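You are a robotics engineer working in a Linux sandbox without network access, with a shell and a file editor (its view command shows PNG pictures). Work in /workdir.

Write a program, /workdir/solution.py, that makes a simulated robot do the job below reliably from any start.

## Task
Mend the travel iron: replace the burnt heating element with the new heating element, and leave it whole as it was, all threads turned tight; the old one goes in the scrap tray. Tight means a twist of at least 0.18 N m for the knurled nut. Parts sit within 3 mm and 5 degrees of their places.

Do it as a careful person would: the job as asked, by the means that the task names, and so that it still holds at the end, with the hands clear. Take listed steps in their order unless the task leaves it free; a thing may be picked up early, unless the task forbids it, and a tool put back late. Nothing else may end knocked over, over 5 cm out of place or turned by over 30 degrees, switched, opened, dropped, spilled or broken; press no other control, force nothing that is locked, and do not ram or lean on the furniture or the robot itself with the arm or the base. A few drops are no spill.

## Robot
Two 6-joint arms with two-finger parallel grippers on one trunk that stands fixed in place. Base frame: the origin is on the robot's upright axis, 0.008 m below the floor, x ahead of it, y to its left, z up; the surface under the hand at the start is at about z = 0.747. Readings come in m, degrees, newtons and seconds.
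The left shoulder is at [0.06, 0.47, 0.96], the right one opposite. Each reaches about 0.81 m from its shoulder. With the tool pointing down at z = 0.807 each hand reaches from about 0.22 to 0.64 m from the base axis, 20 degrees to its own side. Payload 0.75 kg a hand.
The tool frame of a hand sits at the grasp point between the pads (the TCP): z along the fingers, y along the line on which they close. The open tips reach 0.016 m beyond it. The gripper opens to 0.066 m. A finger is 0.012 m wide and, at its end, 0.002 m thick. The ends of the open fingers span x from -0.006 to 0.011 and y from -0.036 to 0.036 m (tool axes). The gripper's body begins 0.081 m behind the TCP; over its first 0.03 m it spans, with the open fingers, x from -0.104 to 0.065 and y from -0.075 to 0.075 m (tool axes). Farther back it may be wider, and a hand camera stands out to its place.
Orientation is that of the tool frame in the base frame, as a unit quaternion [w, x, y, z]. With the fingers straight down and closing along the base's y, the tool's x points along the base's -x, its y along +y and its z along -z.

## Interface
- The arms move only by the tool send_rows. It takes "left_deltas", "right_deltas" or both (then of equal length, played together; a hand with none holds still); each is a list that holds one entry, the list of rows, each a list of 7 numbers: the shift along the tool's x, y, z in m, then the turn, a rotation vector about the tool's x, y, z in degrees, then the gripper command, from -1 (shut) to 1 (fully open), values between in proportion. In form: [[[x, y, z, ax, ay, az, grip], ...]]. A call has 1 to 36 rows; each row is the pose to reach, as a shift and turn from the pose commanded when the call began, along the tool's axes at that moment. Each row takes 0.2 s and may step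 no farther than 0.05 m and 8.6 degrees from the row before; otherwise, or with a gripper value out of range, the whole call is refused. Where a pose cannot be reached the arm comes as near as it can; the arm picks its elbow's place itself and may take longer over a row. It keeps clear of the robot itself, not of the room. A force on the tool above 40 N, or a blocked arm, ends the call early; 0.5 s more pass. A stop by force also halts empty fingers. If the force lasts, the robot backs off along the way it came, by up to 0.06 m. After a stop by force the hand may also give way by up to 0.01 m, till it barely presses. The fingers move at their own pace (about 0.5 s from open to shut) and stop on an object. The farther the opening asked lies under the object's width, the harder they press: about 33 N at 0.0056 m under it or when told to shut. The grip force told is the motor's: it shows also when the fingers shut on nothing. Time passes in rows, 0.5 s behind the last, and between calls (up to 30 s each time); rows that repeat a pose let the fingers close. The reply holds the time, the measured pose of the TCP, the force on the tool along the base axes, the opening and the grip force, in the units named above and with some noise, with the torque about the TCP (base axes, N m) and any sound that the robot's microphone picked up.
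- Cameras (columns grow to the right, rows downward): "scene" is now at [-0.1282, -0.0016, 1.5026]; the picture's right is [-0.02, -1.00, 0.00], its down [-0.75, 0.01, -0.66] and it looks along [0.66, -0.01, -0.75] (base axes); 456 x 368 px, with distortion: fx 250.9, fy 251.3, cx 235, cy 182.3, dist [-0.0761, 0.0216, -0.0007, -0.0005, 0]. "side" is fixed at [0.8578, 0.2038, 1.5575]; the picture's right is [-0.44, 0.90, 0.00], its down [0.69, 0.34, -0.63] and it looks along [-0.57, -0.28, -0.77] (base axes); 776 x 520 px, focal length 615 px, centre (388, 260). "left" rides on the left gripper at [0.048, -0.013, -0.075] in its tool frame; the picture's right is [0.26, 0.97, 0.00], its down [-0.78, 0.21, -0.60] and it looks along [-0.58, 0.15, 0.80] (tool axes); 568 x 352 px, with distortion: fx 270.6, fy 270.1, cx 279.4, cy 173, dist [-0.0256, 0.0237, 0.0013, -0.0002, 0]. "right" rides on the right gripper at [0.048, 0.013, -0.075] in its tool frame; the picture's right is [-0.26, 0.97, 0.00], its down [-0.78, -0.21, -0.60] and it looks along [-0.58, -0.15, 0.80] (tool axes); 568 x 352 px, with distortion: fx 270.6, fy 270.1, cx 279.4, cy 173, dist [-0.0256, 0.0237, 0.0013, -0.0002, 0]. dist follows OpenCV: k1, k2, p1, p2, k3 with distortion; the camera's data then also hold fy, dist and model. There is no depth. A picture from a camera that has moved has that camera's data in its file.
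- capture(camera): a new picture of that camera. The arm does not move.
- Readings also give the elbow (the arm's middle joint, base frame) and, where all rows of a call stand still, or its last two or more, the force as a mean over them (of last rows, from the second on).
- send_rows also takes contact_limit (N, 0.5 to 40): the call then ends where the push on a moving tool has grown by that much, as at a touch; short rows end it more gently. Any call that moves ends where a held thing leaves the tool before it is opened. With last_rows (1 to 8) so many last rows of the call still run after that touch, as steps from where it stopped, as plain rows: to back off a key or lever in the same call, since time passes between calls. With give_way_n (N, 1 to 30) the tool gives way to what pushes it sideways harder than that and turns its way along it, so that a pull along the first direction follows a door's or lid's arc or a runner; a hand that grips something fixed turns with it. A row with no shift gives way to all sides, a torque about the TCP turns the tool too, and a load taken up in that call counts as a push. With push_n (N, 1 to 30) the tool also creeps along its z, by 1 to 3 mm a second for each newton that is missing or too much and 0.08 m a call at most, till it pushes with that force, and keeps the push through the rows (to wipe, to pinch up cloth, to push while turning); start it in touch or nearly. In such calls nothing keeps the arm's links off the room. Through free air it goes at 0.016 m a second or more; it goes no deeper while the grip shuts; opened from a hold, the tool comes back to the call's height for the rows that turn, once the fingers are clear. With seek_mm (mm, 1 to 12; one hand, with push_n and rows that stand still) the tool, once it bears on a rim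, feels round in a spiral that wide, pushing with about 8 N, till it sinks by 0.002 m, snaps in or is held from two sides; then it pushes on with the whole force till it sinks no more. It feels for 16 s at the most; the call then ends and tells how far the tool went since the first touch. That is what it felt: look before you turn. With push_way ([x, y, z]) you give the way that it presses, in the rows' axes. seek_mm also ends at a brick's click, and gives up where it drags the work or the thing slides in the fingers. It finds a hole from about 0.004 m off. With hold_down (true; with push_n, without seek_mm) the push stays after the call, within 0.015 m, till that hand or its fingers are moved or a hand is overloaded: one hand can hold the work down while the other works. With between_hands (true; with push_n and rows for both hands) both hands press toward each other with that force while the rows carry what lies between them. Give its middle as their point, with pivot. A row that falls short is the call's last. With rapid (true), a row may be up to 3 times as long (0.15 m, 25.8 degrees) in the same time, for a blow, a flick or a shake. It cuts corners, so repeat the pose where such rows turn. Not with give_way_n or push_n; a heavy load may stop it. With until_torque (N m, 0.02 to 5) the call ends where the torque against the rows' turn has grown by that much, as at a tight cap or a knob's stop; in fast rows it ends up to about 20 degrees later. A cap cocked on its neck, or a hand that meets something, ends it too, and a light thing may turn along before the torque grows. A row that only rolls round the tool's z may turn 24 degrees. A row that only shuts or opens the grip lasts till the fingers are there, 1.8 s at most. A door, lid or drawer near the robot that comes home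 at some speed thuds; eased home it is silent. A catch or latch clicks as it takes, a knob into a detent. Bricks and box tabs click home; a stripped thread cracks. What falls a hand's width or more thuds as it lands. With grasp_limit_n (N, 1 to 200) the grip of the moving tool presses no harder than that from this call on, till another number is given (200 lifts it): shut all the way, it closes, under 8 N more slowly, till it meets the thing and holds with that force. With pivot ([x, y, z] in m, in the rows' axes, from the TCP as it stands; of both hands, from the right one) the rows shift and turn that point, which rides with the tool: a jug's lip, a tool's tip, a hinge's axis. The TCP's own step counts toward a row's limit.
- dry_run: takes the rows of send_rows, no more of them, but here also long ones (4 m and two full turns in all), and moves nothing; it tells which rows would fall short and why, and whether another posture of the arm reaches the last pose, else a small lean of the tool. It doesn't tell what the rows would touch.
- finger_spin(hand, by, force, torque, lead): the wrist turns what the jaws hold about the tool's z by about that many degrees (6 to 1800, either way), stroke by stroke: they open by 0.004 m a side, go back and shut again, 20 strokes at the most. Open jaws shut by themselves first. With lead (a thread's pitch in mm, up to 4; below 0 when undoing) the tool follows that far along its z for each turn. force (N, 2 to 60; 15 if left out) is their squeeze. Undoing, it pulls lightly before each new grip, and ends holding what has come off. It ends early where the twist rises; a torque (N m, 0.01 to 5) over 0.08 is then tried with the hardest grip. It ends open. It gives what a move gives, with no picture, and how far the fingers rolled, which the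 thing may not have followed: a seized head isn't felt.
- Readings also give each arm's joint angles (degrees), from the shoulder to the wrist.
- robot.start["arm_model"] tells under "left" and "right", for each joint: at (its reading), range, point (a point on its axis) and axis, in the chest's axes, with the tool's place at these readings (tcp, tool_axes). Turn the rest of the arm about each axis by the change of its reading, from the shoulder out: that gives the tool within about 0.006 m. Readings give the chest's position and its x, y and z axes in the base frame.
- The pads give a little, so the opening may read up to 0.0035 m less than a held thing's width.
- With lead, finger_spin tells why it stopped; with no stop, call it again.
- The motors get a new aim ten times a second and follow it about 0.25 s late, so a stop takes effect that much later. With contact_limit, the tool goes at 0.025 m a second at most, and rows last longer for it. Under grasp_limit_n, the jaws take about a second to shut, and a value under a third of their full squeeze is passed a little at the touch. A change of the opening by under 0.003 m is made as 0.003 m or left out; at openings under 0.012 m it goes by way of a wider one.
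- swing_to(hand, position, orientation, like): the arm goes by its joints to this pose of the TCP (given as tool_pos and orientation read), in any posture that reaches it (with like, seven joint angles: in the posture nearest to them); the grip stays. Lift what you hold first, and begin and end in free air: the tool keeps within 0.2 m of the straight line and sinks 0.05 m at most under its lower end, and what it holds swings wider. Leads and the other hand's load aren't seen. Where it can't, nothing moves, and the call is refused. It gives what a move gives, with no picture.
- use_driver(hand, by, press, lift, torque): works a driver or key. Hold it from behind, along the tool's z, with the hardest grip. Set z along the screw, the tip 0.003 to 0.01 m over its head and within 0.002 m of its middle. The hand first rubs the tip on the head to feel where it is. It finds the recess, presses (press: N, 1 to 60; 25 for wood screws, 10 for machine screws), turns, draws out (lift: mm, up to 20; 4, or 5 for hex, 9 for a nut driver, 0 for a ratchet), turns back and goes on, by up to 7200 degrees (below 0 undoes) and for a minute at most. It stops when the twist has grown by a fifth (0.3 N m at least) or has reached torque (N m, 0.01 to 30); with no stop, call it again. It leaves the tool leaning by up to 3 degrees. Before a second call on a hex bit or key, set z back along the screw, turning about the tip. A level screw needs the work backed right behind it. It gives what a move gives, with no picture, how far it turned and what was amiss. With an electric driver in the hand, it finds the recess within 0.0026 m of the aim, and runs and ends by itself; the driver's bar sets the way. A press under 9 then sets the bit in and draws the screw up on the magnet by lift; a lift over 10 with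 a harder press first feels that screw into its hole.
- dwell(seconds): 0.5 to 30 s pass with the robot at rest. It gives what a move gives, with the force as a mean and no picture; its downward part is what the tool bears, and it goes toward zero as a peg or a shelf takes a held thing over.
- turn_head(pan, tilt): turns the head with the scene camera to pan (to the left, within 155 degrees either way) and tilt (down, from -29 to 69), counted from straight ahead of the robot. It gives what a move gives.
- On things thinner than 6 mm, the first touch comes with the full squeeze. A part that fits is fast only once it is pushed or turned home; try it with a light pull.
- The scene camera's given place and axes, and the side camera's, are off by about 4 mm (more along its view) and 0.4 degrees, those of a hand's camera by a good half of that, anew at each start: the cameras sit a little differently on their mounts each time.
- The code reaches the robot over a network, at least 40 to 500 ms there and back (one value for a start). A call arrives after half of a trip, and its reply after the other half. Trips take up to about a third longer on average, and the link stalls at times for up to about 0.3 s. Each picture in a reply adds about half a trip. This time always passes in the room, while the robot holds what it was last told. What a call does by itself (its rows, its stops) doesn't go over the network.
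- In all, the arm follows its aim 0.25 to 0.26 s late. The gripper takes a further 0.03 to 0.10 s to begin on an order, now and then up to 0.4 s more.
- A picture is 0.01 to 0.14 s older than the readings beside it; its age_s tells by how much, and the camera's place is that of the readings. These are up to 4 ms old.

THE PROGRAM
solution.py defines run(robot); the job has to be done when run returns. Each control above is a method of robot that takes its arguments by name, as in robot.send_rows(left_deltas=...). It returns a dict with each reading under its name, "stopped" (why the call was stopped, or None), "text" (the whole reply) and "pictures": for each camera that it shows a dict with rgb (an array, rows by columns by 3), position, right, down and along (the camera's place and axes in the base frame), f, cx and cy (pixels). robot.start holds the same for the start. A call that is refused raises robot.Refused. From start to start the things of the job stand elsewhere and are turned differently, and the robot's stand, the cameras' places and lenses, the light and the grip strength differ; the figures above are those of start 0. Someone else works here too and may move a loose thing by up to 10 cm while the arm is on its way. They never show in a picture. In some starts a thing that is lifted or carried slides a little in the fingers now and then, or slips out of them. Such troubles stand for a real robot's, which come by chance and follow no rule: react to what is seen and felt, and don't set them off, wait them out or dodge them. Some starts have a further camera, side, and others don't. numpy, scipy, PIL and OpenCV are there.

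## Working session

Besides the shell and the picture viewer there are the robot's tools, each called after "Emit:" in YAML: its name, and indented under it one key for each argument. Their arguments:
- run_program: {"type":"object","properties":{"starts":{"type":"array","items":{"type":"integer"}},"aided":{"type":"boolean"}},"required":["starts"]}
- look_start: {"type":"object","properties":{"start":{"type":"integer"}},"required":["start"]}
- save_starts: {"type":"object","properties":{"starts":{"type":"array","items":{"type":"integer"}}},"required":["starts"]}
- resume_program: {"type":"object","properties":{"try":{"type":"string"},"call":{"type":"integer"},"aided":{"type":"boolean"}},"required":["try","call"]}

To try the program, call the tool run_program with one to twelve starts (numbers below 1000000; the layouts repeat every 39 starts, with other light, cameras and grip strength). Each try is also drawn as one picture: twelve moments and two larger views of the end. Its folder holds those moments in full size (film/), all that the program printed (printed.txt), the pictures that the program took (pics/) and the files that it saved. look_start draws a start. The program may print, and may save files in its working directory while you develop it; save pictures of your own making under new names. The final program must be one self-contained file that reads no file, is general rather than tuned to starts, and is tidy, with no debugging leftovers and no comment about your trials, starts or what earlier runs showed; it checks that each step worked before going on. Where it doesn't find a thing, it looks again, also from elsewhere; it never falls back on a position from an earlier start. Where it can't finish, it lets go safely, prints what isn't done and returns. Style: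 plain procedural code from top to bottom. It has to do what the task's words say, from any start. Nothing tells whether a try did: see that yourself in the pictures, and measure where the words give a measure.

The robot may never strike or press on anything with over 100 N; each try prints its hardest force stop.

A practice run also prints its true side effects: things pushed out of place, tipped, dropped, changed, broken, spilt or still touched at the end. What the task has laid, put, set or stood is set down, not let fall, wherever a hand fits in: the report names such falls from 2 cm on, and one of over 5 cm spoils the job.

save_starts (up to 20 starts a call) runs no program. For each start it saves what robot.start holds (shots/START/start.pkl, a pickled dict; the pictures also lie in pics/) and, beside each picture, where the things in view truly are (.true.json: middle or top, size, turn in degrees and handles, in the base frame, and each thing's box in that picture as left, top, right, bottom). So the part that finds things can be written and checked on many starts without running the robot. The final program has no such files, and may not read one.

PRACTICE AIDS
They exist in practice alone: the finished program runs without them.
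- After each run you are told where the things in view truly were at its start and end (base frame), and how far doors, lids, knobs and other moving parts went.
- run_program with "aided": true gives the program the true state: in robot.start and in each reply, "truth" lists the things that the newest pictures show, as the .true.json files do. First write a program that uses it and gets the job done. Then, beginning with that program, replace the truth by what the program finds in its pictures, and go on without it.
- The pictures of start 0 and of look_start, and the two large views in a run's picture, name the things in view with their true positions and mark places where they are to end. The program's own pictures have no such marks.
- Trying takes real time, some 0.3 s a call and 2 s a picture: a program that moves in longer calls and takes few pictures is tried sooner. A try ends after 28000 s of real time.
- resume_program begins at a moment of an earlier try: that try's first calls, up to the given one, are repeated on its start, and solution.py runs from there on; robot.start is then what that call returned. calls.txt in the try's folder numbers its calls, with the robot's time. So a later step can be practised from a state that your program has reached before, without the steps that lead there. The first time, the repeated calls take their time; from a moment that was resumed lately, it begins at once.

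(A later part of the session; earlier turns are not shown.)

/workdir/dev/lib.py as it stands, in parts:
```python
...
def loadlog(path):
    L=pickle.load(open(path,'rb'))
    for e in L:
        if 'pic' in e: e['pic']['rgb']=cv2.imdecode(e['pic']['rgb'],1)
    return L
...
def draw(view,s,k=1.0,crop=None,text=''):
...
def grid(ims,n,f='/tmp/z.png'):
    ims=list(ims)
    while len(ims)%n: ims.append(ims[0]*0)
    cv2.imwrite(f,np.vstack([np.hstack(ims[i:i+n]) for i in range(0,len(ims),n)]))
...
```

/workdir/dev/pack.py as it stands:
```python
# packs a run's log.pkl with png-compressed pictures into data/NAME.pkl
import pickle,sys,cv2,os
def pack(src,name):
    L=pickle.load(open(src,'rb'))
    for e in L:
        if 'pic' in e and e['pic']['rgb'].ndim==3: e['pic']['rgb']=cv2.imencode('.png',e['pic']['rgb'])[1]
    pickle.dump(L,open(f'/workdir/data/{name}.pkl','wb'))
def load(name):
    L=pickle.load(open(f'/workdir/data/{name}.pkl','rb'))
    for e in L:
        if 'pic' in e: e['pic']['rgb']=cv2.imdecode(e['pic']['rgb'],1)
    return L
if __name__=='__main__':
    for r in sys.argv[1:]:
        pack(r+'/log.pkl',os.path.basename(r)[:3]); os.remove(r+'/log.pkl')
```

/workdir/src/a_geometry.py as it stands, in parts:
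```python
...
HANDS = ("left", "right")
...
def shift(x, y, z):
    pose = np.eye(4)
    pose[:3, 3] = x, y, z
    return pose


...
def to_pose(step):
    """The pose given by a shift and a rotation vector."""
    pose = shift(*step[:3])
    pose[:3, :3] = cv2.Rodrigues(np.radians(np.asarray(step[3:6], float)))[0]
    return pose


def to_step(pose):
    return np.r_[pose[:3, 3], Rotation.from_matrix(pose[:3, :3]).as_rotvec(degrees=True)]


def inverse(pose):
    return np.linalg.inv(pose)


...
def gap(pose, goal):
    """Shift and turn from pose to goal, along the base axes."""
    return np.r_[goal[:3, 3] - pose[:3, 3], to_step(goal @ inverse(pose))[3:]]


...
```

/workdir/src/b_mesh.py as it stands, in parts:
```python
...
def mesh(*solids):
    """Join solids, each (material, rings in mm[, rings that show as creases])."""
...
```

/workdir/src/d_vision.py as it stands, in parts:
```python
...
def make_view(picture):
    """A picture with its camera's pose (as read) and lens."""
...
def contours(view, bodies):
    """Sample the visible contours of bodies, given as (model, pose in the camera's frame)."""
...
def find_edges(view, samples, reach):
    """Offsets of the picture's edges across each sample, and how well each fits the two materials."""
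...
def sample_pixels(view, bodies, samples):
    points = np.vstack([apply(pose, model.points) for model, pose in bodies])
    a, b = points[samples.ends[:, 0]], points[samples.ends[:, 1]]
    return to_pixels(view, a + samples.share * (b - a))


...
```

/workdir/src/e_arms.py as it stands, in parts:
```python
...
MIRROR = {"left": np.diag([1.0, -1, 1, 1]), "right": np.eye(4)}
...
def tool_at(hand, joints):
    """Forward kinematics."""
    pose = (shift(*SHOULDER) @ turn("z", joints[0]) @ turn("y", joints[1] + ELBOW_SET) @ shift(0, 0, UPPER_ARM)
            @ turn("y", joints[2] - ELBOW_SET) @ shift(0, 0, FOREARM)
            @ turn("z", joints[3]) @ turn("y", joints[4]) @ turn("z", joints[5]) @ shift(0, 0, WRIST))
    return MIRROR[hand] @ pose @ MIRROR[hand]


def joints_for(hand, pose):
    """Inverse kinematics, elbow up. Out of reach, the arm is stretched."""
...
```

View /tmp/z.png

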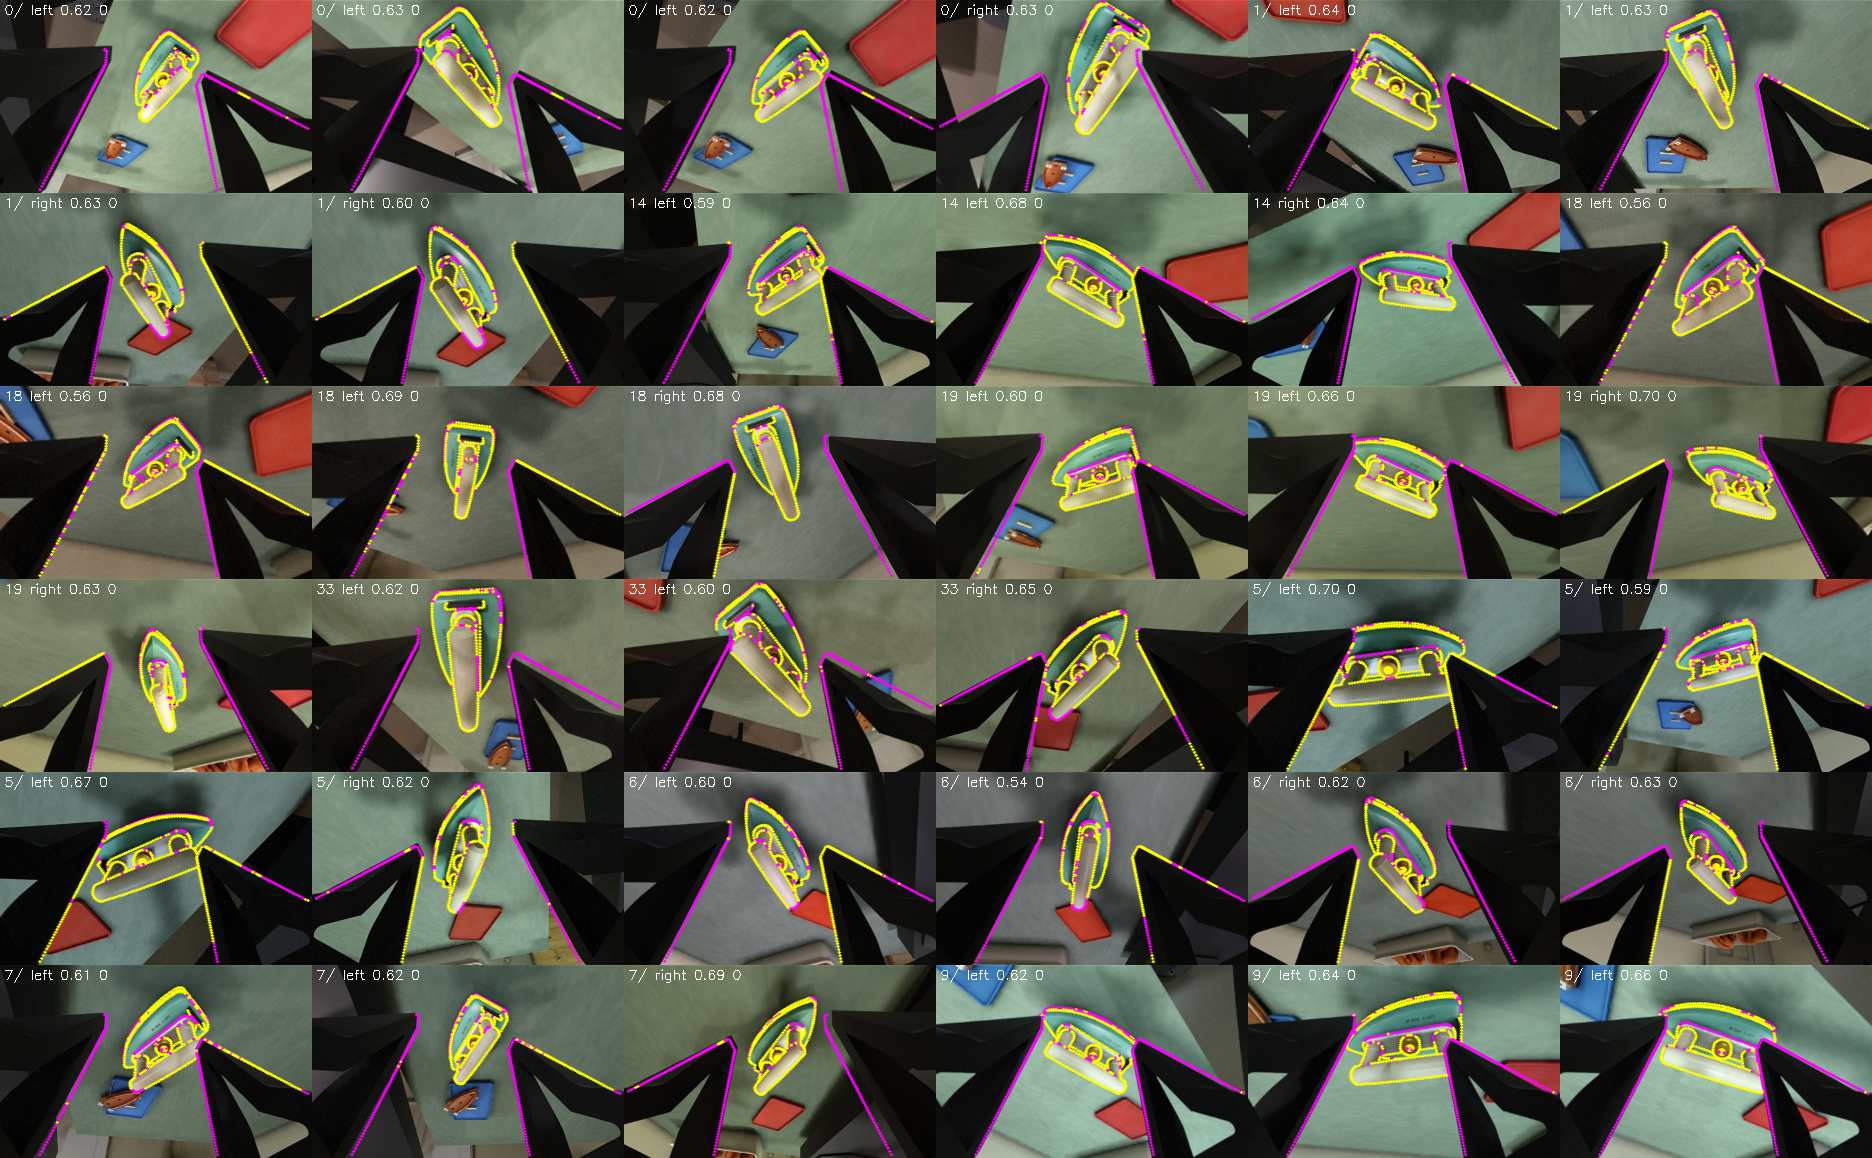

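```bash
cd /workdir && cat > /tmp/v2.py <<'E'
exec(open('/workdir/dev/lib.py').read())
from scipy.optimize import least_squares
np.set_printoptions(precision=1)
GIVEN={'left':to_pose([.04694,-.01181,-.07585,-31.149,-23.96,72.446]),'right':to_pose([.04677,.01366,-.07434,-25.651,-33.357,100.845])}
D=pickle.load(open('/tmp/s.pkl','rb'))
allres=[];allq=[]
for f,(S,T,k) in D.items():
    for h in('left','right'):
        V=[s for s in S if s['h']==h and s['sc']>.45]; Q=[joints_for(h,s['read']) for s in V]
        M=GIVEN[h].copy(); M[:3,3]=[.048,.013 if h=='right' else -.013,-.075]
        def res(x):
            R=[gap(T@to_pose(x[12:16][[0,1,2,0,0,3]]*[.0003,.0003,.0003,0,0,.3])@shift(0,0,.04),tool_at(h,q+x[:6]*2)@M@to_pose(x[6:12]*[.0014,.0014,.0026,.2,.2,.2])@s['C']@shift(0,0,.04)) for s,q in zip(V,Q)]
            return np.array(R)*[1e3,1e3,1e3,1,1,1]
        x=least_squares(lambda x:np.r_[(res(x)/[.5,.5,.5,.3,.3,.3]).ravel(),x],np.zeros(16)).x
        print(f[14:16],h.ljust(5),len(V),'off',x[:6]*2,'mount',x[6:12],'rms',np.sqrt((res(x)**2).mean(0)),'raw',np.sqrt((res(x*0)**2).mean(0)))
E
python3 /tmp/v2.py
```

```text
0/ left  7 off [-0.7 -0.1 -0.8  1.6  2.  -1.6] mount [-1.2  1.  -0.2  0.  -1.4 -0.8] rms [0.3 0.2 0.5 0.1 0.2 0.1] raw [8.2 2.  4.7 0.2 2.3 0.8]
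0/ right 4 off [-0.4  0.6 -0.6 -0.2  1.7 -2.3] mount [-1.   0.2 -1.2 -0.3 -0.5 -0.3] rms [0.6 0.3 0.4 0.1 0.2 0.1] raw [1.9 8.1 1.7 1.8 0.5 2. ]
1/ left  7 off [ 0.8 -0.4  0.8 -1.3 -2.   1.8] mount [-1.9 -0.2 -0.7 -1.2 -0.1  0.1] rms [0.6 0.3 0.6 0.2 0.2 0.1] raw [3.7 5.6 2.9 0.7 2.  0.7]
1/ right 4 off [-0.1 -0.2 -0.1 -0.2  0.8 -2.5] mount [ 0.3  0.2 -0.8  0.7 -0.5 -0.6] rms [0.2 0.1 0.5 0.1 0.1 0.1] raw [5.4 4.5 2.7 0.9 0.2 2.5]
14 left  7 off [-0.6  0.  -0.3  0.7  1.1 -1. ] mount [ 0.2 -0.6 -0.9 -0.3  0.2  0.2] rms [0.3 0.3 0.4 0.2 0.2 0.1] raw [2.3 5.3 1.9 0.5 0.9 0.3]
14 right 4 off [ 0.2 -0.2  0.1  0.2 -0.8  0.9] mount [-1.1 -1.  -1.1 -0.3 -0.1  0.1] rms [0.4 0.2 0.5 0.1 0.2 0.1] raw [3.3 2.7 4.5 1.1 0.3 0.6]
18 left  7 off [-0.9 -0.1  0.   1.8  0.6  0.6] mount [-0.5  0.3 -0.1 -0.1 -0.2 -0.1] rms [0.1 0.1 0.2 0.1 0.1 0.1] raw [1.3 3.3 1.2 0.7 1.9 1.7]
18 right 4 off [ 1.6  0.3  0.9 -2.6 -2.8  1.6] mount [-0.5  0.7 -0.5 -0.8 -0.3 -0.1] rms [0.3 0.5 0.6 0.2 0.3 0.2] raw [6.3 7.1 4.4 0.5 3.2 0.4]
19 left  7 off [-1.5  0.8 -1.2  2.5  3.2 -2.9] mount [ 1.6  1.3  0.   0.6 -1.2 -0.9] rms [0.6 0.6 0.7 0.2 0.3 0.3] raw [8.7 6.3 4.3 0.5 4.  1. ]
19 right 4 off [-0.1  0.6 -1.  -1.2  2.5  3.1] mount [ 0.4 -0.1 -0.3  1.1 -0.3 -0.1] rms [0.1 0.2 0.2 0.2 0.1 0.1] raw [ 5.1 14.8  8.5  2.2  1.1  3.2]
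33 left  7 off [-1.1 -0.  -0.   2.3  1.   3.6] mount [ 0.2 -1.5 -2.2  0.7  0.6  0.2] rms [0.2 0.1 0.4 0.2 0.2 0.1] raw [4.9 8.1 4.2 0.9 2.6 5. ]
33 right 4 off [ 0.7  0.3 -0.5 -1.7  0.3 -1.6] mount [ 0.2  0.1 -0.1 -0.4  0.1 -0. ] rms [0.1 0.1 0.3 0.1 0.1 0.1] raw [2.3 3.5 3.2 1.4 1.1 2.6]
5/ left  7 off [ 0.6 -0.  -0.1 -1.3 -0.5 -0.9] mount [ 0.   0.3 -0.8 -0.8 -0.4 -0.3] rms [0.3 0.2 0.3 0.1 0.2 0.3] raw [3.1 3.3 3.9 0.3 1.5 1.9]
5/ right 4 off [-1.1 -0.8  0.2  3.5 -0.4  1.3] mount [-0.  -0.2 -0.9 -0.9 -0.1  0. ] rms [0.2 0.4 0.8 0.1 0.2 0. ] raw [ 2.2  5.4 10.3  2.9  2.3  3.5]
6/ left  7 off [-0.2 -0.4 -0.2  0.6  0.7  0.7] mount [ 0.5 -1.   0.4  0.4  0.2 -0. ] rms [0.4 0.5 0.6 0.2 0.2 0.1] raw [4.2 1.5 1.4 0.4 0.7 1.2]
6/ right 4 off [ 0.7 -0.6  0.8 -0.8 -1.4 -0.8] mount [-0.1 -0.7 -1.2 -0.4 -0.1 -0.1] rms [0.1 0.1 0.3 0.1 0.1 0.1] raw [4.7 4.5 7.  0.8 1.5 1.6]
7/ left  7 off [-0.6  0.1 -0.5  1.   1.4 -3.7] mount [ 0.6  0.1 -0.6 -0.7  0.1  0.2] rms [0.3 0.5 0.5 0.3 0.2 0.2] raw [3.7 2.9 3.2 0.6 1.2 2.9]
7/ right 4 off [ 0.7 -0.   0.  -1.4 -0.6  4. ] mount [-1.9  0.3  0.5  0.2 -1.1 -0.3] rms [0.2 0.3 0.1 0.1 0.1 0. ] raw [11.5  5.2  0.5  0.1  1.3  3. ]
9/ left  7 off [ 0.7  0.2 -0.2 -2.5  0.4 -0.3] mount [ 0.  -0.3 -1.4 -0.9  0.7  0.5] rms [0.4 0.5 0.5 0.2 0.3 0.2] raw [5.1 5.2 4.7 1.9 1.8 1.2]
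9/ right 4 off [-1.4  0.4 -1.1  2.8  2.  -2.2] mount [-0.7  0.5  0.9  0.5 -1.1 -0.9] rms [0.2 0.3 0.3 0.3 0.2 0.2] raw [5.2 3.8 4.3 0.4 2.7 0.9]
```

```bash
cd /workdir && cat > dev/bundle.py <<'E'
def bundle(items,P,sig,builder,blurs,free=None):
    """items: Records with view, x, arr(M,x). Shared shape P."""
    keys=[k for k in P if free is None or k in free]; Pinit=dict(P); P=dict(P); sg=np.array([sig(k) for k in keys])
    for blur in blurs:
        M=builder(P); MV=[builder({**P,k:P[k]+0.01*s}) for k,s in zip(keys,sg)]
        for it in items:
            n=len(it.x); s=it.s=contours(it.view,it.arr(M,it.x))
            if hasattr(it,'skip'): s.weight=s.weight*(s.body<it.skip)
            s.offset,s.fit=find_edges(it.view,s,int(3*blur+2))
            J=lambda b:((sample_pixels(it.view,b,s)-s.pixel)*s.normal).sum(1)*100
            s.A=np.stack([J(it.arr(M,it.x+0.01*d)) for d in np.eye(n)],1); s.B=np.stack([J(it.arr(m,it.x)) for m in MV],1); it.dx=np.zeros(n)
        dp=np.zeros(len(keys))
        for width in np.linspace(blur,.7*blur,6):
            H=np.eye(len(keys)); g=-np.array([P[k]-Pinit[k] for k in keys])/sg
            for it in items:
                s=it.s; near=s.fit*np.exp(-.5*((s.offset-(s.A@it.dx+s.B@dp)[:,None])/width)**2); s.support=near.sum(1)/(near.sum(1)+.15)
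                w=s.weight*s.support/(1+width**2); y=(near*s.offset).sum(1)/(near.sum(1)+1e-9)
                it.Hi=np.linalg.inv(np.eye(len(it.x))+s.A.T@(s.A*w[:,None])); it.C=s.A.T@(s.B*w[:,None]); it.g=s.A.T@(w*y)-it.x
                H+=s.B.T@(s.B*w[:,None])-it.C.T@it.Hi@it.C; g=g+s.B.T@(w*y)-it.C.T@it.Hi@it.g
            dp=np.linalg.solve(H,g)
            for it in items: it.dx=it.Hi@(it.g-it.C@dp)
        for it in items: it.x=it.x+it.dx
        for k,d in zip(keys,dp*sg): P[k]=float(P[k]+d)
    sd=np.sqrt(np.diag(np.linalg.inv(H)))*sg
    print('support',np.mean([np.average(it.s.support,weights=it.s.weight+1e-9) for it in items]))
    print(' '.join('%s=%.2f(%.2f)'%(k,P[k],d) for k,d in zip(keys,sd)))
    return P
E
cat > /tmp/v3.py <<'E'
exec(open('/workdir/dev/lib.py').read()); exec(open('/workdir/dev/bundle.py').read())
from scipy.optimize import least_squares
np.set_printoptions(precision=2)
GIVEN={'left':to_pose([.04694,-.01181,-.07585,-31.149,-23.96,72.446]),'right':to_pose([.04677,.01366,-.07434,-25.651,-33.357,100.845])}
D=pickle.load(open('/tmp/s.pkl','rb')); SG=np.array([.0014,.0014,.0026,.2,.2,.2])
def fingers(P):
    p=Record(**P); out=[]
    for s in(1,-1):
        rings=np.array([[(p.g1,p.gy,-35),(p.g1,p.gy+14,-35),(p.g0,p.gy+14,-35),(p.g0,p.gy,-35)],[(p.f1,p.fy,p.fz),(p.f1,p.fy+2,p.fz),(p.f0,p.fy+2,p.fz),(p.f0,p.fy,p.fz)]])
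        rings[0]+=(rings[0]-rings[1])*.6
        out.append(mesh(("black",(rings*[1,s,1])[:,::s])))
    return out
items=[]
def add(f,h,S,T):
    V=[s for s in S if s['h']==h and s['sc']>.45]; Q=[joints_for(h,s['read']) for s in V]
    M=GIVEN[h].copy(); M[:3,3]=[.048,.013 if h=='right' else -.013,-.075]
    def res(x):
        R=[gap(T@to_pose(x[12:16][[0,1,2,0,0,3]]*[.0003,.0003,.0003,0,0,.3])@shift(0,0,.04),tool_at(h,q+x[:6]*2)@M@to_pose(x[6:12]*SG)@s['C']@shift(0,0,.04)) for s,q in zip(V,Q)]
        return np.array(R)*[1e3,1e3,1e3,1,1,1]
    r=least_squares(lambda x:np.r_[(res(x)/[.4,.4,.5,.2,.2,.2]).ravel(),x*.5],np.zeros(16)); Lc=np.linalg.cholesky(np.linalg.inv(r.jac.T@r.jac)[6:12,6:12]); m=r.x[6:12]
    E=[e for e in loadlog(f) if e['cam']==h]; v=make_view(E[0]['pic']); v.rgb=np.mean([make_view(e['pic']).rgb for e in E],0)
    items.append(Record(view=v,x=np.zeros(6),h=h,m=m,Lc=Lc,o=np.mean([e['r'][h+'_opening'] for e in E]),arr=lambda F,x:[(a,inverse(M@to_pose((m+Lc@x)*SG))@shift(0,s*.033,0)) for a,s in zip(F,(1,-1))]))
for f,(S,T,k) in D.items():
    for h in HANDS: add(f,h,S,T)
P=json.load(open('data/F.json')); del P['gy2']
P=bundle(items,P,lambda k:2,fingers,[6,4,3,2,1.5,1,1,.7])
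for it in items: print(it.h,round(it.o,5),(it.m+it.Lc@it.x)*SG*[1e3,1e3,1e3,1,1,1],'diff',it.Lc@it.x*SG*[1e3,1e3,1e3,1,1,1])
for h in HANDS:
    M=GIVEN[h].copy(); M[:3,3]=[.048,.013 if h=='right' else -.013,-.075]
    print(h,to_step(M@to_pose(np.mean([(it.m+it.Lc@it.x)*SG for it in items if it.h==h],0)))*[1e3,1e3,1e3,1,1,1])
F=np.diag([-1,1,1,1.]); print(to_step(MIRROR['left']@GIVEN['left']@F))
json.dump(P,open('data/F2.json','w'))
grid([draw(it.view,it.s,1.2) for it in items[:4]],2)
E
python3 /tmp/v3.py
```

```text
support 0.8570524910615864
f0=0.44(0.40) f1=10.12(0.33) g0=-15.94(0.62) g1=21.11(0.20) gy=3.81(0.31) fy=-0.49(0.25) fz=13.04(0.73)
left 0.066 [-2.36  3.1  -3.07 -0.07 -0.23 -0.19] diff [ 0.12  0.78 -1.98 -0.16  0.05 -0.04]
right 0.066 [-2.9  -0.17 -0.97  0.08 -0.29  0.24] diff [-0.96 -1.25  3.39  0.14 -0.21  0.28]
left 0.0659 [-1.17  0.3  -2.84 -0.24  0.12 -0.33] diff [ 1.69  1.26 -1.29  0.08  0.13 -0.35]
right 0.0659 [-0.81  1.84 -5.42 -0.06 -0.17 -0.05] diff [-1.56  0.38 -1.86 -0.23  0.01  0.13]
left 0.066 [ 0.16  0.55 -4.22 -0.07  0.23 -0.27] diff [-0.31  1.35 -1.46  0.05  0.19 -0.31]
right 0.066 [-2.64  0.11 -3.09  0.07  0.03  0.05] diff [-0.72  2.04  0.33  0.27 -0.02 -0.05]
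left 0.066 [-0.44 -0.05 -1.09 -0.14  0.09 -0.23] diff [ 0.57 -0.9  -0.11 -0.09  0.1  -0.23]
right 0.066 [-1.02 -1.08  2.05 -0.07 -0.26  0.15] diff [-0.07 -4.48  6.34  0.05 -0.14  0.2 ]
left 0.066 [ 0.73  1.16 -0.34 -0.04 -0.1  -0.34] diff [-1.81 -1.36  0.54 -0.16  0.2  -0.1 ]
right 0.066 [ 0.8   0.44 -2.68  0.12 -0.16  0.08] diff [ 0.05  0.58 -2.26 -0.17 -0.04  0.15]
left 0.0659 [-0.23 -1.94 -5.7   0.25  0.48 -0.36] diff [-0.05  0.14  0.35  0.13  0.3  -0.45]
right 0.0659 [ 0.46  1.04 -1.55 -0.   -0.05  0.04] diff [ 0.21  1.1  -0.74  0.16 -0.02  0.09]
left 0.0661 [ 0.33  1.11 -3.46 -0.16 -0.05 -0.2 ] diff [ 0.22  0.5  -0.79  0.03  0.06 -0.13]
right 0.0661 [-1.2   2.43 -3.81 -0.24  0.1   0.04] diff [-1.15  3.16 -0.21  0.26  0.14  0.06]
left 0.0659 [ 0.42  0.55 -1.72  0.01  0.24 -0.27] diff [-0.63  2.43 -3.09 -0.04  0.21 -0.26]
right 0.0659 [ 0.88 -0.27 -5.49 -0.03 -0.2   0.01] diff [ 1.31  0.51 -0.42  0.15 -0.06  0.11]
left 0.066 [ 1.36  1.72 -2.67 -0.05  0.09 -0.15] diff [ 0.14  1.1  -0.36  0.11  0.09 -0.17]
right 0.066 [-3.14  2.48  0.99  0.05 -0.19 -0.33] diff [ 0.04  1.13  1.02  0.02  0.07 -0.26]
left 0.0661 [ 0.26  0.55 -5.2  -0.2   0.37 -0.21] diff [-0.2   0.38 -0.47  0.03  0.19 -0.35]
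right 0.0661 [-1.46  0.32  3.93  0.18 -0.36  0.04] diff [-0.9  -0.03  0.04 -0.06 -0.07  0.27]
left [ 49.18 -13.41 -77.85 -31.22 -23.96  72.15]
right [ 48.65  12.03 -76.71 -25.52 -33.45 100.92]
[  0.05   0.01  -0.08 -25.66 -33.36 100.79]
```

View /tmp/z.png

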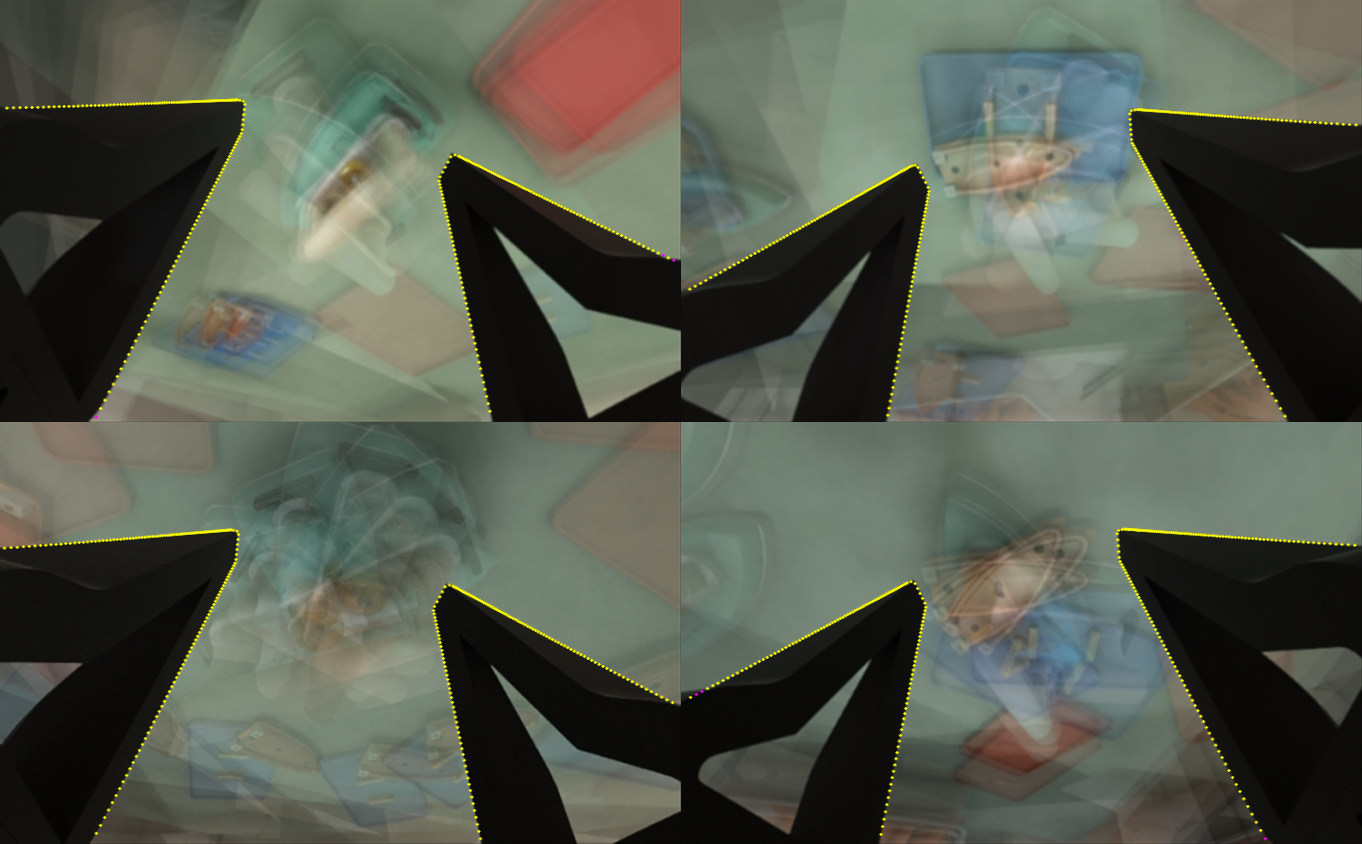

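```bash
cd /workdir && sed -i "s/^P=bundle(items,P,lambda k:2,fingers,\(.*\))/P.update(fy=0.1,fz=16,f0=-1.5,f1=8.5); P=bundle(items,P,lambda k:2,fingers,\1,['f0','f1','g0','g1','gy'])/; s/^for it in items: print/for it in items[::2]: print/" /tmp/v3.py && python3 /tmp/v3.py
```

```text
support 0.8541040940260596
f0=-0.43(0.09) f1=9.39(0.09) g0=-17.73(0.18) g1=21.28(0.10) gy=4.62(0.08)
left 0.066 [-2.69  2.34 -2.09 -0.07 -0.21 -0.22] diff [-0.21  0.02 -1.   -0.16  0.08 -0.08]
left 0.0659 [-1.5  -0.49 -1.86 -0.24  0.16 -0.37] diff [ 1.36  0.48 -0.32  0.08  0.17 -0.4 ]
left 0.066 [-0.15 -0.23 -3.27 -0.07  0.27 -0.32] diff [-0.62  0.57 -0.51  0.04  0.23 -0.35]
left 0.066 [-0.76 -0.84 -0.08 -0.13  0.13 -0.26] diff [ 0.25 -1.68  0.89 -0.09  0.14 -0.26]
left 0.066 [ 0.45  0.38  0.68 -0.04 -0.07 -0.37] diff [-2.09 -2.14  1.56 -0.16  0.23 -0.13]
left 0.0659 [-0.55 -2.74 -4.8   0.25  0.52 -0.4 ] diff [-0.37 -0.66  1.26  0.12  0.33 -0.5 ]
left 0.0661 [ 0.03  0.32 -2.5  -0.17 -0.02 -0.24] diff [-0.08 -0.28  0.17  0.02  0.1  -0.16]
left 0.0659 [ 0.13 -0.21 -0.74  0.02  0.27 -0.3 ] diff [-0.93  1.66 -2.11 -0.03  0.25 -0.29]
left 0.066 [ 1.1   0.96 -1.7  -0.05  0.12 -0.18] diff [-0.12  0.33  0.6   0.11  0.12 -0.2 ]
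left 0.0661 [-0.04 -0.22 -4.27 -0.2   0.4  -0.25] diff [-0.5  -0.39  0.46  0.02  0.22 -0.38]
left [ 49.14 -13.72 -76.61 -31.23 -23.94  72.11]
right [ 48.63  12.27 -75.44 -25.52 -33.46 100.95]
[  0.05   0.01  -0.08 -25.66 -33.36 100.79]
```

```bash
cd /workdir && cat > /tmp/v4.py <<'E'
exec(open('/workdir/dev/lib.py').read())
E6=load('006'); E11=load('011')
grid([draw(make_view(e['pic']),None,1.5,c) for e,c in((E6[4],(284,130,330)),(E6[6],(330,110,480)),(E11[5],(290,110,380)),(E6[5],(284,110,350)))],2)
E
python3 /tmp/v4.py
```

```text
(no output)
```

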